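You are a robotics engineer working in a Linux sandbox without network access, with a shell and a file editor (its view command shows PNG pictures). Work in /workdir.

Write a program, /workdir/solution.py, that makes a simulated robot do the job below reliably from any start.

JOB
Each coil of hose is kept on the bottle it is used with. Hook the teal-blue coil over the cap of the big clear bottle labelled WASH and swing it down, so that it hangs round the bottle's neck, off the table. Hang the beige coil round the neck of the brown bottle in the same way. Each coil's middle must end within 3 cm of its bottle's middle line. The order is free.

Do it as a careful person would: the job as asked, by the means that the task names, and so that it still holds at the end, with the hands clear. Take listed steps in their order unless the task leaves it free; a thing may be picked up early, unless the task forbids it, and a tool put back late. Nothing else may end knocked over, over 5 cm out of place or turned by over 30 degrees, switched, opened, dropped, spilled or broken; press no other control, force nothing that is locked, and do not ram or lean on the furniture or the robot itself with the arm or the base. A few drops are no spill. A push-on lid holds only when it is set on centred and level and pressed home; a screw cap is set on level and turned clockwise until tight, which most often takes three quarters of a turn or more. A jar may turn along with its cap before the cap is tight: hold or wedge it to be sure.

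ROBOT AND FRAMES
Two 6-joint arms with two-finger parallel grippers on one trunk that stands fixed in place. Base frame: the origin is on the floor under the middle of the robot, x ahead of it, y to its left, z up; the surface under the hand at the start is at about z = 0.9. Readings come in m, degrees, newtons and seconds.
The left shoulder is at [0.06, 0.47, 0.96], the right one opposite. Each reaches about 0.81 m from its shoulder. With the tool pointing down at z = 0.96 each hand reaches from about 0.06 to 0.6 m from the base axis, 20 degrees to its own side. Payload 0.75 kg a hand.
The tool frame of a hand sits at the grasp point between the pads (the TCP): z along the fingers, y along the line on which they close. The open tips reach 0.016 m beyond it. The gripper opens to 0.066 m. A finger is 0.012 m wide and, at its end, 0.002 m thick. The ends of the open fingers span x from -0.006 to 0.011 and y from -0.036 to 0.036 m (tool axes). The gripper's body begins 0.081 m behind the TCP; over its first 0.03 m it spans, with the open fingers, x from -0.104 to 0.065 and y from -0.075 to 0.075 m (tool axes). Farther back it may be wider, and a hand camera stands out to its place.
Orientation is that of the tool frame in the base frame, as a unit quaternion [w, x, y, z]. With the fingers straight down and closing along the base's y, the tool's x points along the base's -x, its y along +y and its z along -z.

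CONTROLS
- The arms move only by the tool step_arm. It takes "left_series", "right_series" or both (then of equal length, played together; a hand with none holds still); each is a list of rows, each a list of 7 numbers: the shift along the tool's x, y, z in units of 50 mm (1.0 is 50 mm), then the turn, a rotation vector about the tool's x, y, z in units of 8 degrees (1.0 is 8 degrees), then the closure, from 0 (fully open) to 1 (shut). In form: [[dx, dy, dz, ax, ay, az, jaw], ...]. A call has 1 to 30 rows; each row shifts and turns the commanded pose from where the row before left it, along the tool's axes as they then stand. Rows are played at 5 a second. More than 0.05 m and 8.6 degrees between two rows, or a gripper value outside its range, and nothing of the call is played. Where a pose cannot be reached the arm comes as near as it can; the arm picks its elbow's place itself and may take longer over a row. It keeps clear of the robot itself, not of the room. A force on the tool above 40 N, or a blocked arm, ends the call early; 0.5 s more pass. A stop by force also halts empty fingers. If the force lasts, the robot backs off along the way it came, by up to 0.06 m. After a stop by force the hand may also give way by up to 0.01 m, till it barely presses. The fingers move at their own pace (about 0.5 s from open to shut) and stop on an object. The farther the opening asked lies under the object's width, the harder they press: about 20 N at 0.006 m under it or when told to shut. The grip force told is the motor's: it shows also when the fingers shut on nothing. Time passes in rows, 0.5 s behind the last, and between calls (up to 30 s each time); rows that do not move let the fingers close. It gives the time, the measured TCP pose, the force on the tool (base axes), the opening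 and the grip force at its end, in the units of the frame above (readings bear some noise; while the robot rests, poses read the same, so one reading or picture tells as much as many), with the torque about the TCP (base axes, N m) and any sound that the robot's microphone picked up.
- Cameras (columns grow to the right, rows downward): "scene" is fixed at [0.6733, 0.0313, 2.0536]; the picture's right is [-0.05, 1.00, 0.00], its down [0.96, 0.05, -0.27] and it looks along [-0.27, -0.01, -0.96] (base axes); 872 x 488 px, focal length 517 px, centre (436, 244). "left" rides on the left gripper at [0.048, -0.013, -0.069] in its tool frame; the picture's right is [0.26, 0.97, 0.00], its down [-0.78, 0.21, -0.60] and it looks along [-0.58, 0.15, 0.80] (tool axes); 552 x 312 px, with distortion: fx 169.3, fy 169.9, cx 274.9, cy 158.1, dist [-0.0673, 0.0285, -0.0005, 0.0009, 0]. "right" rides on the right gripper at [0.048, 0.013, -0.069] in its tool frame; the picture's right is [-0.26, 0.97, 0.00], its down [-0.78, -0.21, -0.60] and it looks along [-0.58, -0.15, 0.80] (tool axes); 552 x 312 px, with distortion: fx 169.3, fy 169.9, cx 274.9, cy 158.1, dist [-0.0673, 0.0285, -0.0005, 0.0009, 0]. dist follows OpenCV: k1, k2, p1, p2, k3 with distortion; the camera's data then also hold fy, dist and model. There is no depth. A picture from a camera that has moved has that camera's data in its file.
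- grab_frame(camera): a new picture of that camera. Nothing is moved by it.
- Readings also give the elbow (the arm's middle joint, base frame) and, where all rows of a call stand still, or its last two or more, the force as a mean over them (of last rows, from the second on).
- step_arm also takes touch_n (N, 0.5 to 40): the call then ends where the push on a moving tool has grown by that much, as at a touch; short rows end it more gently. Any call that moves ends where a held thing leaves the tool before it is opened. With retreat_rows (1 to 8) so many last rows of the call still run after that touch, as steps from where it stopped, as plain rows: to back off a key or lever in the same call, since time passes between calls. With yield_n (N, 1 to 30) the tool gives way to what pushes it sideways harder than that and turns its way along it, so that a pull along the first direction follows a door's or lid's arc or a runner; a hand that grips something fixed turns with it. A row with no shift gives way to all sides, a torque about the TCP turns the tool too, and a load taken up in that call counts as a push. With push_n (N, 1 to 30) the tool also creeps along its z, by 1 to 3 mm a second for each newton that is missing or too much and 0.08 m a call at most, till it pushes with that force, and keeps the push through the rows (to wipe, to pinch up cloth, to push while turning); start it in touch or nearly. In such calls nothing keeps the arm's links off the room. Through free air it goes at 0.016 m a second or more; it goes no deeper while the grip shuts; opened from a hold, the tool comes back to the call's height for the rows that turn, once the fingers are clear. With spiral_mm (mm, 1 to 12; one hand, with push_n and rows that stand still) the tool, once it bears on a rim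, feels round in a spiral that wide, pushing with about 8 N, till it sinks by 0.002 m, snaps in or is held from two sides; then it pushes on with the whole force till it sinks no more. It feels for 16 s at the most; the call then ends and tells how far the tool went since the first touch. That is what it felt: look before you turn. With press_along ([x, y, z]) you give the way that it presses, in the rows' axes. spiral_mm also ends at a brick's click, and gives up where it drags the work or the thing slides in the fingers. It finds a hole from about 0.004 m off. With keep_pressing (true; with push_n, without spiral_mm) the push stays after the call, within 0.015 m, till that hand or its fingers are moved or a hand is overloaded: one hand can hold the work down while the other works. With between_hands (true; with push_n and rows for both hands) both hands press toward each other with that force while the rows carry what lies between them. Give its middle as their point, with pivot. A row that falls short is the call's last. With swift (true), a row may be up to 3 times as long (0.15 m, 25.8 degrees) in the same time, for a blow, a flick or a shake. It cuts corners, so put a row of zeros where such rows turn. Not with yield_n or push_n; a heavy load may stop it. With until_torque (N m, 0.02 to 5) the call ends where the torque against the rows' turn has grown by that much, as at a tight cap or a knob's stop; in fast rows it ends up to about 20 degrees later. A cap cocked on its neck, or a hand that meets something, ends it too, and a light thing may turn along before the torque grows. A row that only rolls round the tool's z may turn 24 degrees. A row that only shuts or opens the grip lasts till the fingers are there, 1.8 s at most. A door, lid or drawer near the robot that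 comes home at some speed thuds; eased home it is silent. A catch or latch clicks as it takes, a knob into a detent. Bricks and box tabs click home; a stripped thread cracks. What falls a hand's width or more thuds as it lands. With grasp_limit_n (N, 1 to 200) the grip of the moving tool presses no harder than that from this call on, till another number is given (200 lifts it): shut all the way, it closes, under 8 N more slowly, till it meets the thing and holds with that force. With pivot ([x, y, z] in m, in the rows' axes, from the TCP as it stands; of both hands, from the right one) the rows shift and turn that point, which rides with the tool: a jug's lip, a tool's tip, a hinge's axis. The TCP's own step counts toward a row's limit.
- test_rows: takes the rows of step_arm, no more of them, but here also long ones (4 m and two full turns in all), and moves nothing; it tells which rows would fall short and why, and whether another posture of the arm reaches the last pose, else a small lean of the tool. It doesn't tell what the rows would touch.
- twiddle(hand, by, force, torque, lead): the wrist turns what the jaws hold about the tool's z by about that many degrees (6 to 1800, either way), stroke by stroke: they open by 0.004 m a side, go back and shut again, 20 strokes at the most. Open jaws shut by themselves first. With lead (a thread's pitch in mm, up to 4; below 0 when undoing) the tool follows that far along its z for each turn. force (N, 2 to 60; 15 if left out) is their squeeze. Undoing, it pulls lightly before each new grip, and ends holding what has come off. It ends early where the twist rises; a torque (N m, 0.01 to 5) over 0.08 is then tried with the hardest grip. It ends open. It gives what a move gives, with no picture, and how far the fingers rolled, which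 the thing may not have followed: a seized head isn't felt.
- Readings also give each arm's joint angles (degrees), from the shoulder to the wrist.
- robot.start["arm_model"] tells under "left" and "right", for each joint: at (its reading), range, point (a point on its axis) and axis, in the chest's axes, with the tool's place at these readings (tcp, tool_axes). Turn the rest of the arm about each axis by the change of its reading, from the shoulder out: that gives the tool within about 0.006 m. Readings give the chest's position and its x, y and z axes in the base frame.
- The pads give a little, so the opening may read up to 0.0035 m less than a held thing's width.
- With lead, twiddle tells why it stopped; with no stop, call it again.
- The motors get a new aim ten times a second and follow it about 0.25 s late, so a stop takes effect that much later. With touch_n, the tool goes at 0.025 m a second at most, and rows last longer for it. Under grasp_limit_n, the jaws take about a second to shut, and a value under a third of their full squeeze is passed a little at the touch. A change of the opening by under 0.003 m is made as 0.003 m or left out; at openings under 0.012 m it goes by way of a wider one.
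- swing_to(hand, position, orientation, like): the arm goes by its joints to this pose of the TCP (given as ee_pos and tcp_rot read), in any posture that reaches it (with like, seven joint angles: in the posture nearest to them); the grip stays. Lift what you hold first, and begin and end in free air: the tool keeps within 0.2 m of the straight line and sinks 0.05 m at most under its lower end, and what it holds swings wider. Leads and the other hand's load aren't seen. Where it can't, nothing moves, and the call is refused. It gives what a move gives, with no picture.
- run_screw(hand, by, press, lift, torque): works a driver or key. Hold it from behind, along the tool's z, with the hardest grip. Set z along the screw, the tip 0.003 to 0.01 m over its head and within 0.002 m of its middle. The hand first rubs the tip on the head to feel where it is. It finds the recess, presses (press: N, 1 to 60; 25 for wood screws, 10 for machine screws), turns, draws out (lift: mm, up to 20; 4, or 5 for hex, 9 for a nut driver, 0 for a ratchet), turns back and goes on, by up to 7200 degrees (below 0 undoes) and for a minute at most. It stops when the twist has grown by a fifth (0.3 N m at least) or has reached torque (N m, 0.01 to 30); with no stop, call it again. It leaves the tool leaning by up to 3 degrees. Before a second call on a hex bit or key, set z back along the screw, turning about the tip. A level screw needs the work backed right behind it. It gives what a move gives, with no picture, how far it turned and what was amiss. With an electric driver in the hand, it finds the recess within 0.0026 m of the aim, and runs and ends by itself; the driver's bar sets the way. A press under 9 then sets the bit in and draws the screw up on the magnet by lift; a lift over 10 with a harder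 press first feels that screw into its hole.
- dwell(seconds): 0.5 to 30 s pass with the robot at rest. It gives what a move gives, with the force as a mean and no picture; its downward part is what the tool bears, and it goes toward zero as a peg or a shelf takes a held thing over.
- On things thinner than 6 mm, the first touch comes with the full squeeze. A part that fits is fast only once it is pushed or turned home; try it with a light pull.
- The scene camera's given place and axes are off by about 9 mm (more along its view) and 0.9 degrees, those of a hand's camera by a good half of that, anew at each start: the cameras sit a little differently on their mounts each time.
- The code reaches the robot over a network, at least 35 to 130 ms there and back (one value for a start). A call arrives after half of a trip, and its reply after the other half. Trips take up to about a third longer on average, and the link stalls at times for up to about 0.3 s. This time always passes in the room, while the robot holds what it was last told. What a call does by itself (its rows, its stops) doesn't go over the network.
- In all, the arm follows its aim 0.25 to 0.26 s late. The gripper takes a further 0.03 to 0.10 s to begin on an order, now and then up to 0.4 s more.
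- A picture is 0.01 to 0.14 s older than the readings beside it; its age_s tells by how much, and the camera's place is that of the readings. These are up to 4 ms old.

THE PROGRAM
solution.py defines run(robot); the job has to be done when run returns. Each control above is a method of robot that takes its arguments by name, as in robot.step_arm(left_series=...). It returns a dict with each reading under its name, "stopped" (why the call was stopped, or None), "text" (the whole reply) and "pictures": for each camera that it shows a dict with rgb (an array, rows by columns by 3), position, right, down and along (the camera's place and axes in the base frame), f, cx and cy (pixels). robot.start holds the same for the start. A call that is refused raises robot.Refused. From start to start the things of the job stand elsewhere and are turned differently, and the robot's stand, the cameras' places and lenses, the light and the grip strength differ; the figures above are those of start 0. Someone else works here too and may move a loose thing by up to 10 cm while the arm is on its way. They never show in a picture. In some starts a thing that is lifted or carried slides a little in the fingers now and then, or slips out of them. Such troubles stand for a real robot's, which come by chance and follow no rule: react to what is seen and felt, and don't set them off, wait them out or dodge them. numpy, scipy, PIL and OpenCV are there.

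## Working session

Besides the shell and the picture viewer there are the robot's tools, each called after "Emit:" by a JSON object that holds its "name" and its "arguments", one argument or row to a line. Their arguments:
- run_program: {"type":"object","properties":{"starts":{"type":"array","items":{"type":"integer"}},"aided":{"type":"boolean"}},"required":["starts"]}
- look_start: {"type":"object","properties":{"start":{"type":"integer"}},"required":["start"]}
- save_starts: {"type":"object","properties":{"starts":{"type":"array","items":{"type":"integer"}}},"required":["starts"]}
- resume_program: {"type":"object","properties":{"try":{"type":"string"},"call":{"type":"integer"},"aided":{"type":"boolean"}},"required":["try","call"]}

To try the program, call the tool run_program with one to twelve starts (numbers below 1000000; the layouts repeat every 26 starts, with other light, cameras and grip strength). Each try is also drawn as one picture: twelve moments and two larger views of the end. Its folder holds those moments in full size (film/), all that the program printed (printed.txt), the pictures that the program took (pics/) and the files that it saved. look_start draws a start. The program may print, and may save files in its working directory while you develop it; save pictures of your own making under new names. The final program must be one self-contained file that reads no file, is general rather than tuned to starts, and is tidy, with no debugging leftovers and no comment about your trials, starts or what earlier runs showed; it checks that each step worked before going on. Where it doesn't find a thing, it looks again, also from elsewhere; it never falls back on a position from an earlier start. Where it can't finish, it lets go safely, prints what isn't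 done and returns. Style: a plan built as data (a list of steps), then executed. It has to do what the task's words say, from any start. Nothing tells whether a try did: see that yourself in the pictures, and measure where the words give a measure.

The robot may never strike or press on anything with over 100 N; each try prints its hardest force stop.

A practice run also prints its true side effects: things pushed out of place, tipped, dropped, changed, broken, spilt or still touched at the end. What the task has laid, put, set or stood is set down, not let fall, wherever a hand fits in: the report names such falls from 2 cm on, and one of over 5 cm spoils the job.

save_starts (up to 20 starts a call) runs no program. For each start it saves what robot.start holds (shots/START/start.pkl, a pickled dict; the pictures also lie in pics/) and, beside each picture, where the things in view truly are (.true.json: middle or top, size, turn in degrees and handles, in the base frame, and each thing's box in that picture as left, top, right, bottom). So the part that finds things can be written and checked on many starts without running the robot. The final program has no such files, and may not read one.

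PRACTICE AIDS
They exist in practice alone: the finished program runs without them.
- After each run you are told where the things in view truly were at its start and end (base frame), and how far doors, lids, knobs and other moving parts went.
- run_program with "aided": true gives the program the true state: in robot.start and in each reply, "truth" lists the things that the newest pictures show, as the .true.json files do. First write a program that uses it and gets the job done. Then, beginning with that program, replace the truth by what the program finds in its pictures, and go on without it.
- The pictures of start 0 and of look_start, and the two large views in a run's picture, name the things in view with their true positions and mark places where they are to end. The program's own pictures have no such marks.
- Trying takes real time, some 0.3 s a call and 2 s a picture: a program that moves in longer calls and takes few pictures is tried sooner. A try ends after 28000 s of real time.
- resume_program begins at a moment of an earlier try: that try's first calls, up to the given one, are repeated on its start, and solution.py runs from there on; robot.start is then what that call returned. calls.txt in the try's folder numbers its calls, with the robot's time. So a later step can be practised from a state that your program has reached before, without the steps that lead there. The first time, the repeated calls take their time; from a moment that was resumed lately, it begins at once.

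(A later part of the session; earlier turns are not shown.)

View /workdir/tmp/m0.png

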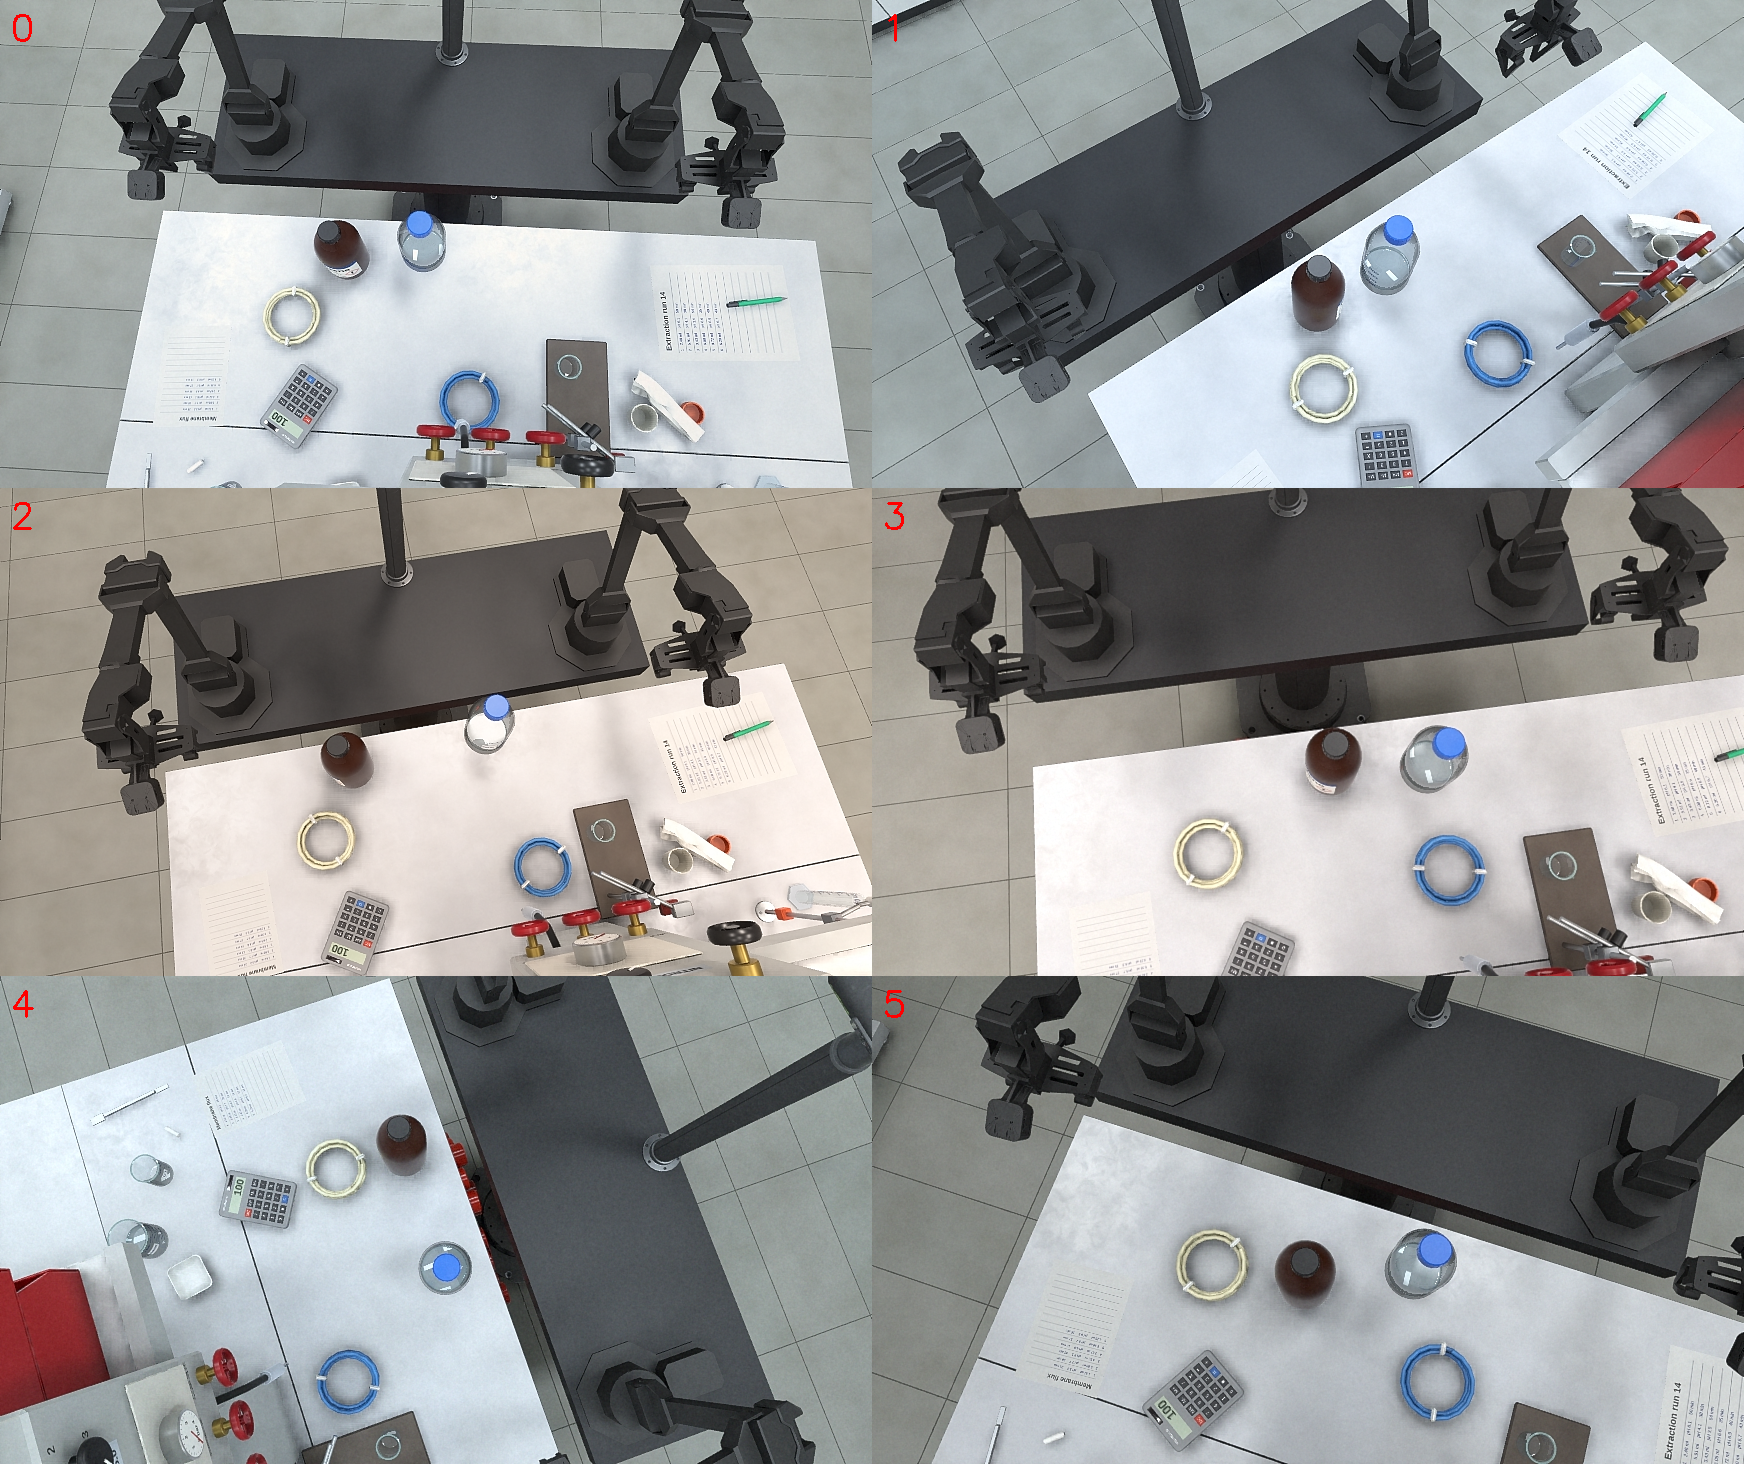

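View /workdir/tmp/m6.png

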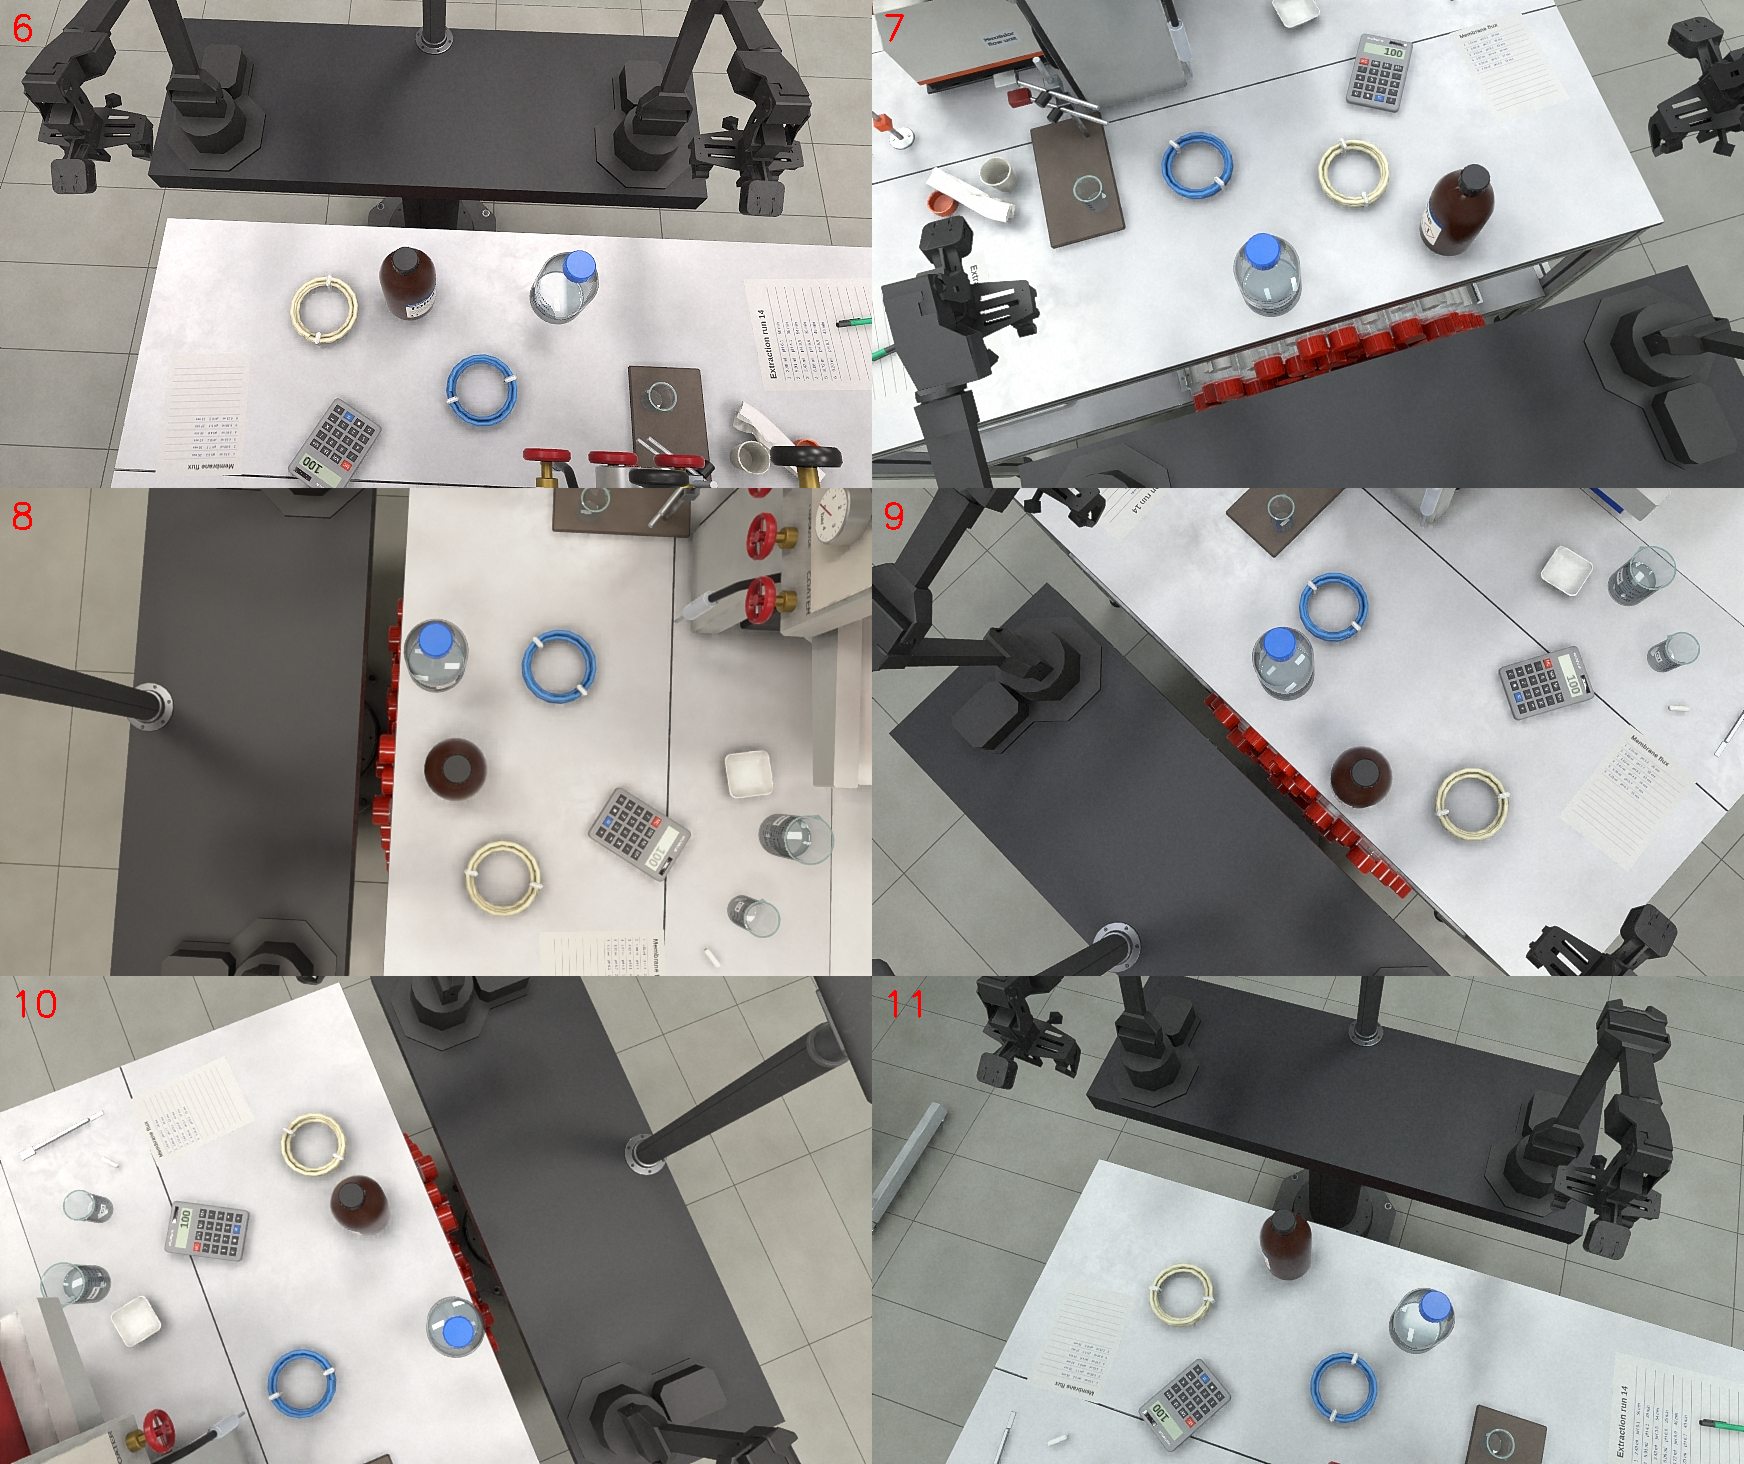

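View /workdir/tmp/m18.png

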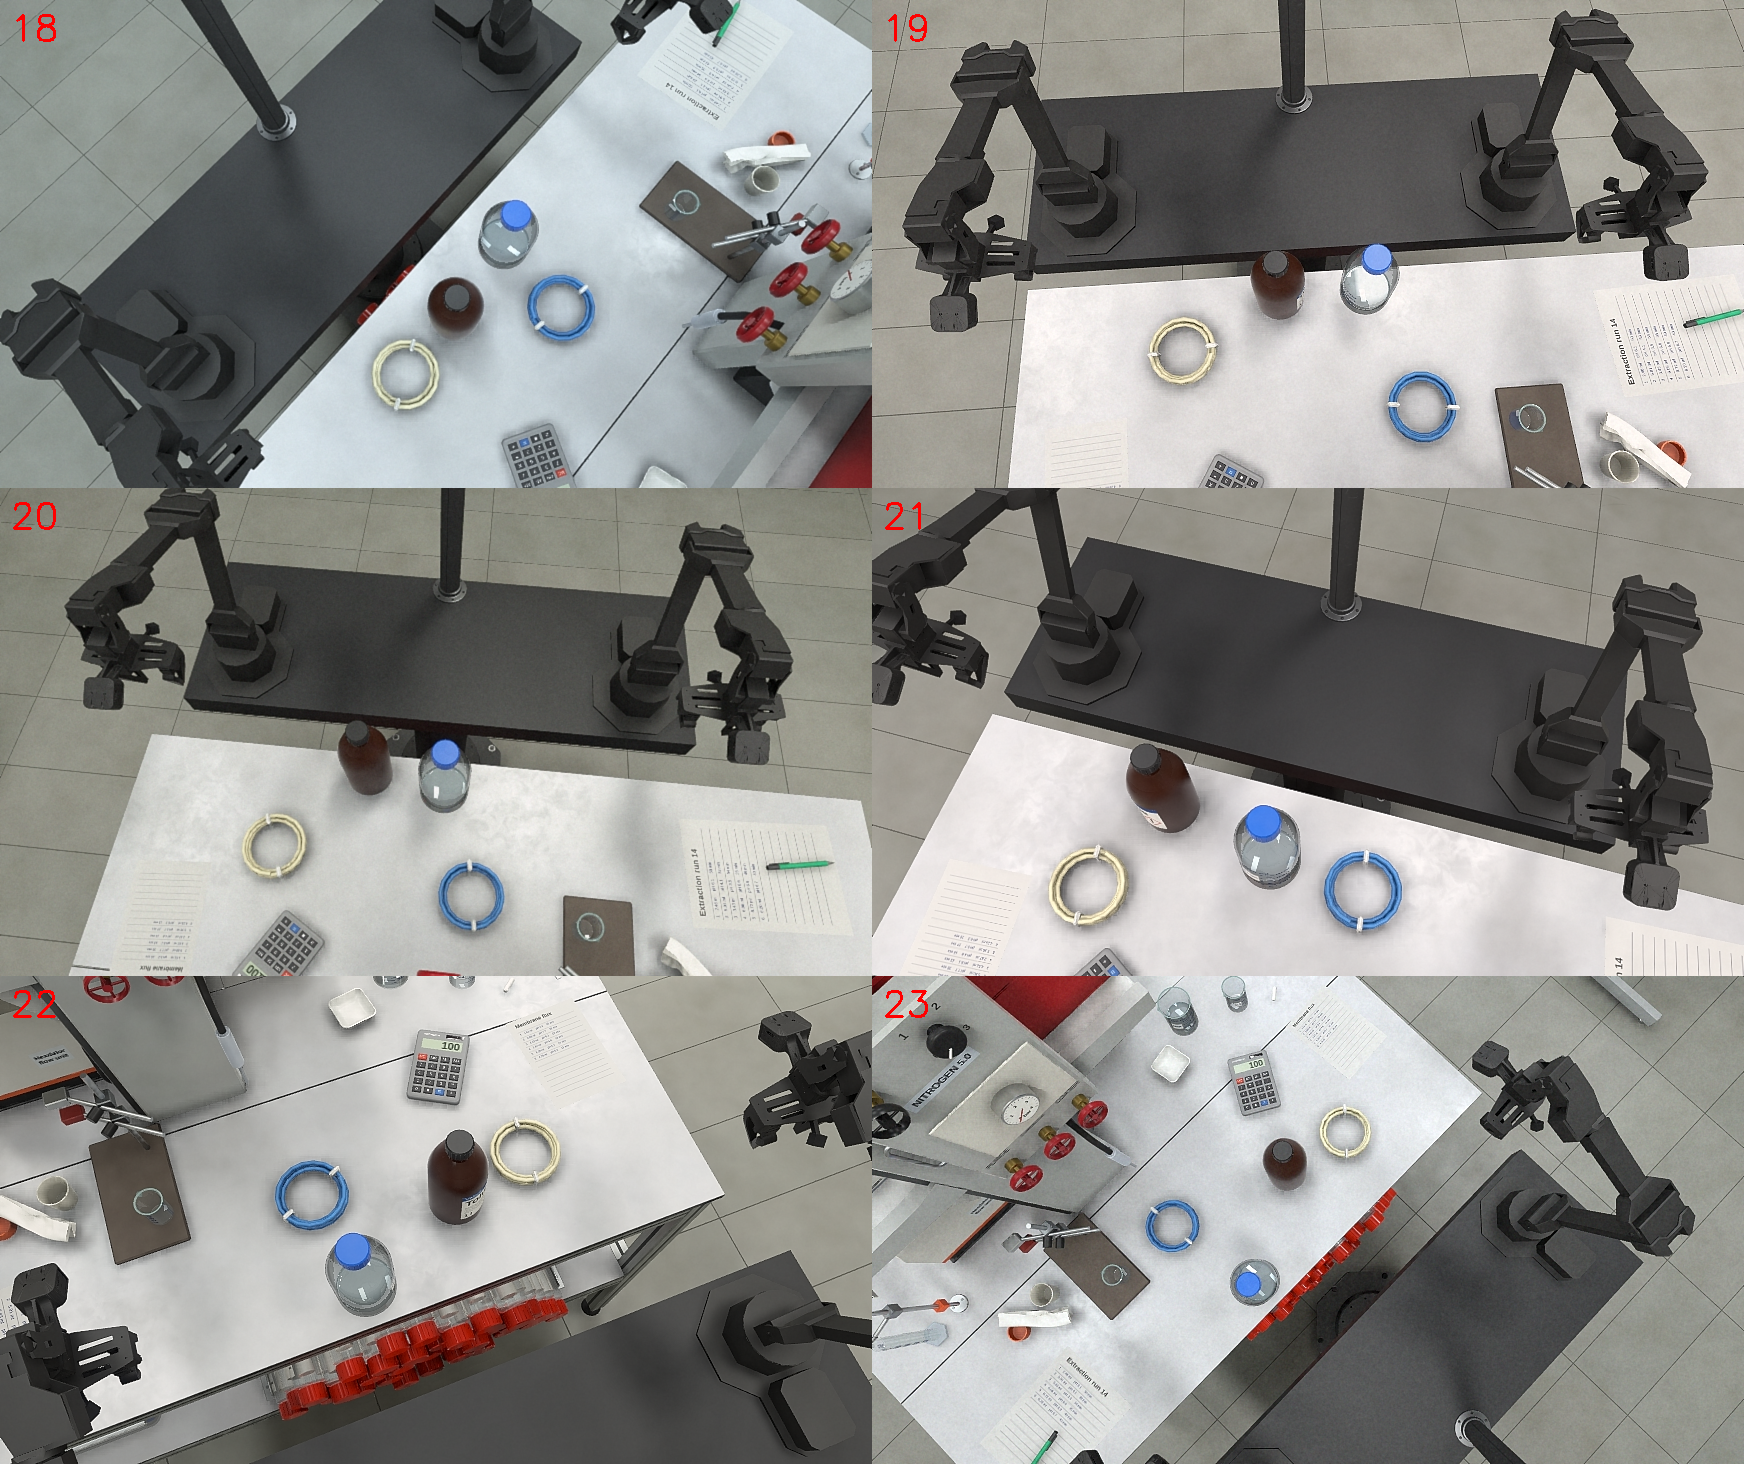

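Emit:
{"name": "look_start", "arguments": {
  "start": 7
}}

```text
time_s: 0.0
left_ee_pos: [0.3003, 0.4699, 1.1582]
left_tcp_rot: [-0.003, -0.001, 1.0, 0.001]
left_wrist_force: [0.0, -0.4, 0.2]
left_ft_torque: [0.0, 0.04, -0.01]
left_finger_gap: 0.0661
left_gripper_force: 0.0
left_joint angles: [0.1, -19.3, 0.0, 90.8, -0.1, 108.8, 0.1]
left_elbow: [0.0171, 0.47, 1.263]
right_ee_pos: [0.3006, -0.4696, 1.1582]
right_tcp_rot: [-0.003, 0.001, 1.0, 0.001]
right_wrist_force: [0.0, 0.0, -0.3]
right_ft_torque: [-0.01, 0.05, -0.02]
right_finger_gap: 0.0661
right_gripper_force: 0.3
right_joint angles: [0.0, -19.2, 0.0, 90.8, 0.1, 108.8, 0.1]
right_elbow: [0.0169, -0.4699, 1.2631]
chest position: [-0.0003, -0.0002, 0.9601]
chest axes: [[1.0, 0.0, 0.0], [0.0, 1.0, 0.0], [0.0, 0.0, 1.0]]
pictures: runs/003_start7/pics/000_scene.png, runs/003_start7/pics/000_right.png, runs/003_start7/pics/000_left.png
```

```bash
cd /workdir; cat > tmp/lib0.py <<'E'
import numpy as np, pickle, cv2, json
from scipy.spatial.transform import Rotation as Rot
def q2R(q): return Rot.from_quat([q[1],q[2],q[3],q[0]]).as_matrix()
def R2q(R):
    x,y,z,w=Rot.from_matrix(R).as_quat(); return [float(w),float(x),float(y),float(z)]
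def pose(r,h): return np.array(r[h+'_ee_pos']),q2R(r[h+'_tcp_rot'])
def tool(az,tilt,roll):
    R0=np.diag([-1.,1,-1])
    return Rot.from_euler('z',az,degrees=True).as_matrix()@Rot.from_euler('y',-tilt,degrees=True).as_matrix()@R0@Rot.from_euler('z',roll,degrees=True).as_matrix()
def rows(p0,R0,p1,R1,jaw,step=0.03,ang=7):
    rv=Rot.from_matrix(R0.T@R1).as_rotvec()
    n=max(1,int(np.ceil(max(np.linalg.norm(p1-p0)/step,np.degrees(np.linalg.norm(rv))/ang))))
    out=[];R=R0
    for i in range(n):
        out.append(list(R.T@(p1-p0)/n/0.05)+list(np.degrees(rv)/n/8)+[jaw])
        R=R@Rot.from_rotvec(rv/n).as_matrix()
    return [[float(x) for x in r] for r in out]
E
cat tmp/lib0.py > solution.py; cat >> solution.py <<'E'
import time
def run(robot):
    st={'r':robot.start}
    cmd={h:pose(robot.start,h) for h in('left','right')}
    log=[]
    def go(h,p,R,jaw=0,**k):
        p=np.array(p,float)
        rs=rows(*cmd[h],p,R,jaw)
        for i in range(0,len(rs),30):
            t=time.time()
            r=robot.step_arm(**{h+'_series':rs[i:i+30]},**k)
        cmd[h]=(p,R)
        q,Q=pose(r,h)
        print(h,'n',len(rs),'t',r['time_s'],'err',np.round((q-p)*1000,1),np.round(np.degrees(Rot.from_matrix(Q@R.T).as_rotvec()),1),r['stopped'],list(r['pictures']),r[h+'_wrist_force'],r[h+'_joint angles'],round(time.time()-t,1))
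        log.append(r); st['r']=r
        return r
    def snap(*cs):
        for c in cs:
            r=robot.grab_frame(camera=c); log.append(r)
    print(robot.start.keys()); print(robot.start['truth'])
    r=go('left',[0.42,0.32,1.15],tool(-30,0,0)); print(r['text']); print(r.keys())
    go('left',[0.44,0.28,1.0],tool(-30,0,0))
    go('left',[0.44,0.28,1.0],tool(-30,0,0))
    go('left',[0.44,0.28,1.0],tool(-30,0,0))
    go('left',[0.47,0.26,0.96],tool(-30,0,0))
    snap('scene','left')
    print(log[-1].keys(), log[-1]['text'])
    go('left',[0.47,0.26,1.1],tool(-30,0,0))
    go('left',[0.47,0.26,1.1],tool(-30,35,90))
    snap('scene')
    go('left',[0.47,0.26,1.1],tool(-30,35,-90))
    snap('scene')
    go('left',[0.47,0.26,1.1],tool(-30,35,0),jaw=0.6)
    go('left',[0.33,0.30,1.05],tool(-90,50,0),jaw=0)
    snap('scene')
    go('right',[0.33,-0.25,1.05],tool(60,50,0),jaw=0)
    snap('scene')
    print(robot.test_rows(left_series=[[0,0,10,0,0,0,0]])['text'])
    pickle.dump([{k:v for k,v in r.items()} for r in log],open('log.pkl','wb'))
E
```

```text
(no output)
```

Emit:
{"name": "run_program", "arguments": {
  "starts": [5],
  "aided": true
}}

```text
start 5: the program ran to its end; ended at 26 s after 18 calls; force stops 0; side effects: none; picture: runs/004_start5/film.png
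truly, at the start (base frame, m): tied hose coil middle [0.514, 0.201, 0.913], turned -173.0 degrees; media bottle middle [0.344, 0.111, 1.004], turned -62.0 degrees; tied hose coil middle [0.445, -0.228, 0.913], turned 152.0 degrees; reagent bottle middle [0.422, -0.064, 1.01], turned -25.0 degrees; beaker middle [0.564, 0.372, 0.94], turned -150.0 degrees; bottle cap middle [0.344, 0.111, 1.099], turned -62.0 degrees; record sheet middle [0.425, 0.725, 0.9], its own corners [[0.522, 0.879, 0.9], [0.312, 0.868, 0.9], [0.328, 0.571, 0.9], [0.538, 0.582, 0.9]], 100% lying open; note sheet middle [0.62, -0.42, 0.9], its own corners [[0.51, -0.354, 0.9], [0.52, -0.501, 0.9], [0.73, -0.486, 0.9], [0.72, -0.339, 0.9]], 100% lying open; retort stand middle [0.624, 0.402, 1.022], turned -90.0 degrees; upper stand clamp middle [0.704, 0.395, 1.075], slid to -0.0 (shut 0.0, open 0.06); paper towel middle [0.631, 0.578, 0.922], its own corners [[0.578, 0.538, 0.9], [0.584, 0.51, 0.947], [0.691, 0.631, 0.942], [0.686, 0.645, 0.908]], 24% lying open; pen middle [0.4, 0.791, 0.906], turned -170.0 degrees; bottle cap middle [0.421, -0.064, 1.113], turned -25.0 degrees; sample cup middle [0.655, 0.525, 0.923], turned -90.0 degrees; lower stand clamp middle [0.704, 0.395, 1.025], slid to -0.0 (shut -0.07, open 0.01)
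truly, at the end (base frame, m): tied hose coil middle [0.514, 0.201, 0.913], turned -173.0 degrees; media bottle middle [0.344, 0.111, 1.004], turned -62.0 degrees; tied hose coil middle [0.445, -0.228, 0.913], turned 152.0 degrees; reagent bottle middle [0.422, -0.064, 1.01], turned -25.0 degrees; bottle cap middle [0.344, 0.111, 1.099], turned -62.0 degrees; bottle cap middle [0.421, -0.064, 1.113], turned -25.0 degrees; beaker middle [0.564, 0.372, 0.94], turned -150.0 degrees; retort stand middle [0.624, 0.402, 1.022], turned -90.0 degrees; note sheet middle [0.62, -0.42, 0.9], its own corners [[0.51, -0.354, 0.9], [0.52, -0.501, 0.9], [0.73, -0.486, 0.9], [0.72, -0.339, 0.9]], 100% lying open; calculator middle [0.67, -0.18, 0.91], turned -120.0 degrees; lower stand clamp middle [0.704, 0.395, 1.025], slid to -0.0 (shut -0.07, open 0.01); sample cup middle [0.655, 0.525, 0.923], turned -90.0 degrees; paper towel middle [0.631, 0.578, 0.922], its own corners [[0.578, 0.538, 0.9], [0.584, 0.51, 0.947], [0.691, 0.631, 0.942], [0.686, 0.645, 0.908]], 24% lying open; purge valve middle [0.677, 0.257, 1.318], turned to 180.0 degrees (shut 0.0, open 180.0); evaporator valve middle [0.677, 0.185, 1.318], turned to 180.0 degrees (shut 0.0, open 180.0)
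truly, parts that move: upper stand clamp slides from 0 (shut) to 60 (open) mm: -0 at the start, -0 to -0 on the way, -0 at the end; lower stand clamp slides from -70 (shut) to 10 (open) mm: -0 at the start, -0 to -0 on the way, -0 at the end; purge valve turns from 0 (shut) to 180 (open) degrees: 180 at the start, 180 to 180 on the way, 180 at the end; evaporator valve turns from 0 (shut) to 180 (open) degrees: 180 at the start, 180 to 180 on the way, 180 at the end
01, 0.255, 0.967, 0.003]
left_wrist_force: [-16.7, 8.0, -14.8]
left_ft_torque: [-0.02, -0.33, 0.05]
left_finger_gap: 0.066
left_gripper_force: 0.0
left_joint angles: [22.7, 9.1, 0.0, 60.8, -0.4, 110.1, -7.1]
left_elbow: [0.1581, 0.429, 1.2472]
right_ee_pos: [0.3002, -0.4703, 1.1582]
right_tcp_rot: [-0.004, 0.003, 1.0, 0.001]
right_wrist_force: [-0.7, 0.8, -2.2]
right_ft_torque: [-0.1, -0.29, -0.07]
right_finger_gap: 0.066
right_gripper_force: 0.0
right_joint angles: [-0.1, -19.2, 0.0, 90.8, 0.1, 108.9, 0.2]
right_elbow: [0.0171, -0.4701, 1.263]
left joints allow a turn about the tool's z of: [160.0, -180.0]
chest position: [0.0, -0.0001, 0.96]
chest axes: [[1.0, 0.0, 0.0], [0.0, 1.0, 0.0], [0.0, 0.0, 1.0]]
dict_keys(['stopped', 'text', 'time_s', 'left_ee_pos', 'left_tcp_rot', 'left_wrist_force', 'left_ft_torque', 'left_finger_gap', 'left_gripper_force', 'left_joint angles', 'left_elbow', 'right_ee_pos', 'right_tcp_rot', 'right_wrist_force', 'right_ft_torque', 'right_finger_gap', 'right_gripper_force', 'right_joint angles', 'right_elbow', "left joints allow a turn about the tool's z of", 'chest position', 'chest axes', 'truth', 'pictures'])
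left n 6 t 3.7 err [1.5 0.8 5. ] [ 0.1 -0.6 -0.1] None [] [2.7, 0.0, 6.5] [26.5, 13.1, 0.0, 83.4, -0.3, 83.0, -3.6] 2.5
left n 1 t 4.5 err [1.7 0.6 4.4] [ 0.1 -0.6 -0.1] None [] [3.7, 0.2, 6.5] [26.6, 13.1, 0.0, 83.5, -0.3, 82.9, -3.6] 1.0
left n 1 t 5.3 err [1.6 0.6 4.1] [ 0.1 -0.6 -0.1] None [] [2.4, -0.8, 6.9] [26.6, 13.1, 0.0, 83.5, -0.3, 82.9, -3.6] 1.0
left n 2 t 6.2 err [-2.8  2.6 -0.1] [ 0.5  0.2 -0.1] None [] [-15.9, 8.6, -3.2] [27.1, 21.3, 0.0, 79.9, -0.3, 79.4, -3.0] 2.7
dict_keys(['stopped', 'text', 'taken', 'truth', 'pictures']) taken
left n 5 t 7.9 err [-0.6  1.1 -0.5] [ 0.3 -0.1 -0. ] None [] [-23.0, 11.2, -13.4] [27.2, 23.2, 0.0, 50.0, -0.4, 106.9, -3.0] 2.8
left n 14 t 11.3 err [  3.2  -2.2 -11.2] [1.1 1.1 0.4] None [] [17.2, -8.8, 7.3] [26.6, -1.0, 0.0, 92.0, 1.6, 55.5, -93.7] 6.2
left n 26 t 17.1 err [  2.3  -1.1 -10.9] [ 1.3  1.1 -0.4] None [] [2.1, -1.0, -4.5] [26.3, -1.2, 0.0, 92.2, 2.1, 55.6, 85.1] 9.0
left n 13 t 20.4 err [  2.4  -0.8 -10.1] [0.8 1.1 0.3] None [] [8.1, -3.2, 1.0] [26.3, -1.3, 0.0, 92.2, 2.1, 55.5, -4.2] 5.4
left n 9 t 22.8 err [ 4.5  0.5 -3.1] [0.7 0.2 0.2] None [] [13.0, -2.5, 2.5] [3.7, -13.4, 0.0, 120.6, 51.3, 76.1, -100.7] 3.4
right n 11 t 25.7 err [ 1.2 -0.6  3.7] [-0.3 -0.7  0.2] None [] [0.8, -2.3, 7.0] [24.3, -26.1, 0.0, 130.3, 43.5, 40.1, -61.5] 4.4
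every row is in reach
```

```bash
cd /workdir/runs/004_start5; ls -R . | head -60; cat calls.txt; head -c 1500 printed.txt; cat pics/*_left.true.json | head -c 1500
```

```text
.:
calls.txt
film
film.png
log.pkl
pics
printed.txt
solution.py

./film:
00_0s.png
01_5s.png
02_6s.png
03_6s.png
04_11s.png
05_17s.png
06_17s.png
07_23s.png
08_23s.png
09_23s.png
10_26s.png
11_26s.png

./pics:
000_left.json
000_left.png
000_right.json
000_right.png
000_scene.json
000_scene.png
007_scene.json
007_scene.png
008_left.json
008_left.png
011_scene.json
011_scene.png
014_scene.json
014_scene.png
018_scene.json
018_scene.png
020_scene.json
020_scene.png
1 2.0 s step_arm
2 3.7 s step_arm
3 4.5 s step_arm
4 5.3 s step_arm
5 6.2 s step_arm
6 6.3 s grab_frame
7 6.3 s grab_frame
8 7.9 s step_arm
9 11.3 s step_arm
10 11.3 s grab_frame
11 17.1 s step_arm
12 17.1 s grab_frame
13 20.4 s step_arm
14 22.8 s step_arm
15 22.8 s grab_frame
16 25.7 s step_arm
17 25.7 s grab_frame
18 25.8 s test_rows
dict_keys(['stopped', 'text', 'time_s', 'left_ee_pos', 'left_tcp_rot', 'left_wrist_force', 'left_ft_torque', 'left_finger_gap', 'left_gripper_force', 'left_joint angles', 'left_elbow', 'right_ee_pos', 'right_tcp_rot', 'right_wrist_force', 'right_ft_torque', 'right_finger_gap', 'right_gripper_force', 'right_joint angles', 'right_elbow', 'chest position', 'chest axes', 'truth', 'pictures', 'arm_model'])
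[{'name': 'tied hose coil', 'centre': [0.514, 0.201, 0.913], 'size': [0.124, 0.124, 0.026], 'yaw': -173.0, 'tilt': 0, 'foot_top_z': [0.9, 0.926]}, {'name': 'media bottle', 'centre': [0.344, 0.111, 1.004], 'size': [0.101, 0.101, 0.208], 'yaw': -62.0, 'tilt': 0, 'foot_top_z': [0.9, 1.108]}, {'name': 'tied hose coil', 'centre': [0.445, -0.228, 0.913], 'size': [0.124, 0.124, 0.026], 'yaw': 152.0, 'tilt': 0, 'foot_top_z': [0.9, 0.926]}, {'name': 'reagent bottle', 'centre': [0.422, -0.064, 1.01], 'size': [0.096, 0.096, 0.22], 'yaw': -25.0, 'tilt': 0, 'foot_top_z': [0.9, 1.12]}, {'name': 'beaker', 'centre': [0.564, 0.372, 0.94], 'size': [0.046, 0.044, 0.06], 'yaw': -150.0, 'tilt': 0, 'foot_top_z': [0.91, 0.97]}, {'name': 'bottle cap', 'centre': [0.344, 0.111, 1.099], 'size': [0.049, 0.052, 0.024], 'yaw': -62.0, 'tilt': 0, 'foot_top_z': [1.087, 1.111]}, {'name': 'record sheet', 'centre': [0.425, 0.725, 0.9], 'corners': [[0.538, 0.582, 0.9], [0.522, 0.879, 0.9], [0.312, 0.868, 0.9], [0.328, 0.571, 0.9]], 'top_z': 0.901, 'own_corners': [[0.522, 0.879, 0.9], [0.312, 0.868, 0.9], [0.328, 0.cat: 'pics/*_left.true.json': No such file or directory
```

View /workdir/runs/004_start5/film.png

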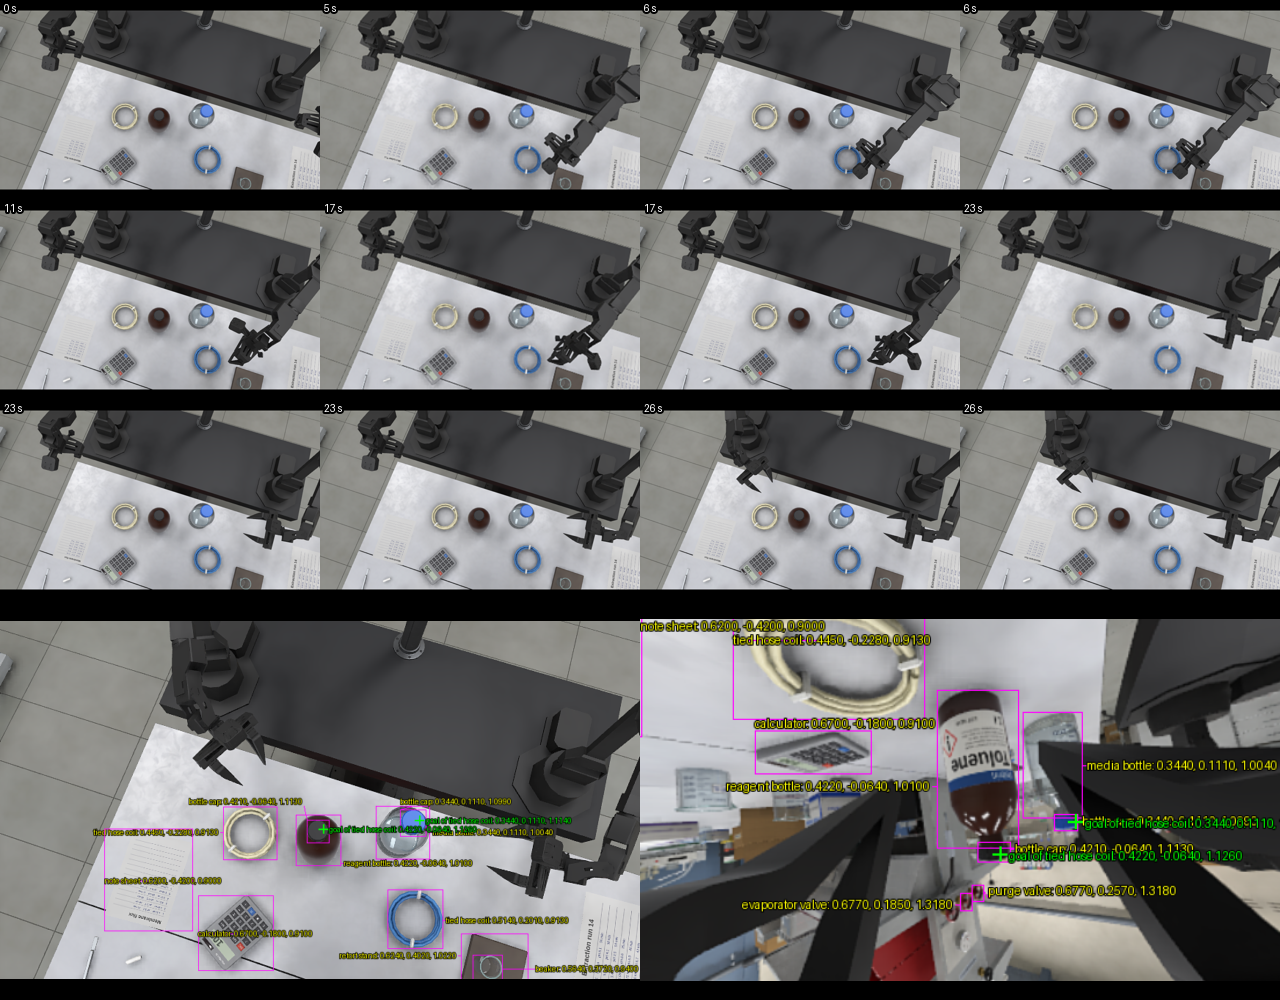

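```bash
cd /workdir/runs/004_start5; python3 -c "
import cv2,numpy as np
a=cv2.resize(cv2.imread('pics/008_left.png'),None,fx=2,fy=2,interpolation=cv2.INTER_CUBIC)
def c(n,x,y): return cv2.resize(cv2.imread('pics/%s_scene.png'%n)[y:y+184,x:x+184],None,fx=3,fy=3,interpolation=cv2.INTER_CUBIC)
b=np.hstack([c('011',600,240),c('020',240,90)])
b=np.clip(255*(b/255.)**0.6,0,255).astype(np.uint8)
cv2.imwrite('/workdir/tmp/a.png',np.vstack([a,b]))
"
```

```text
(no output)
```

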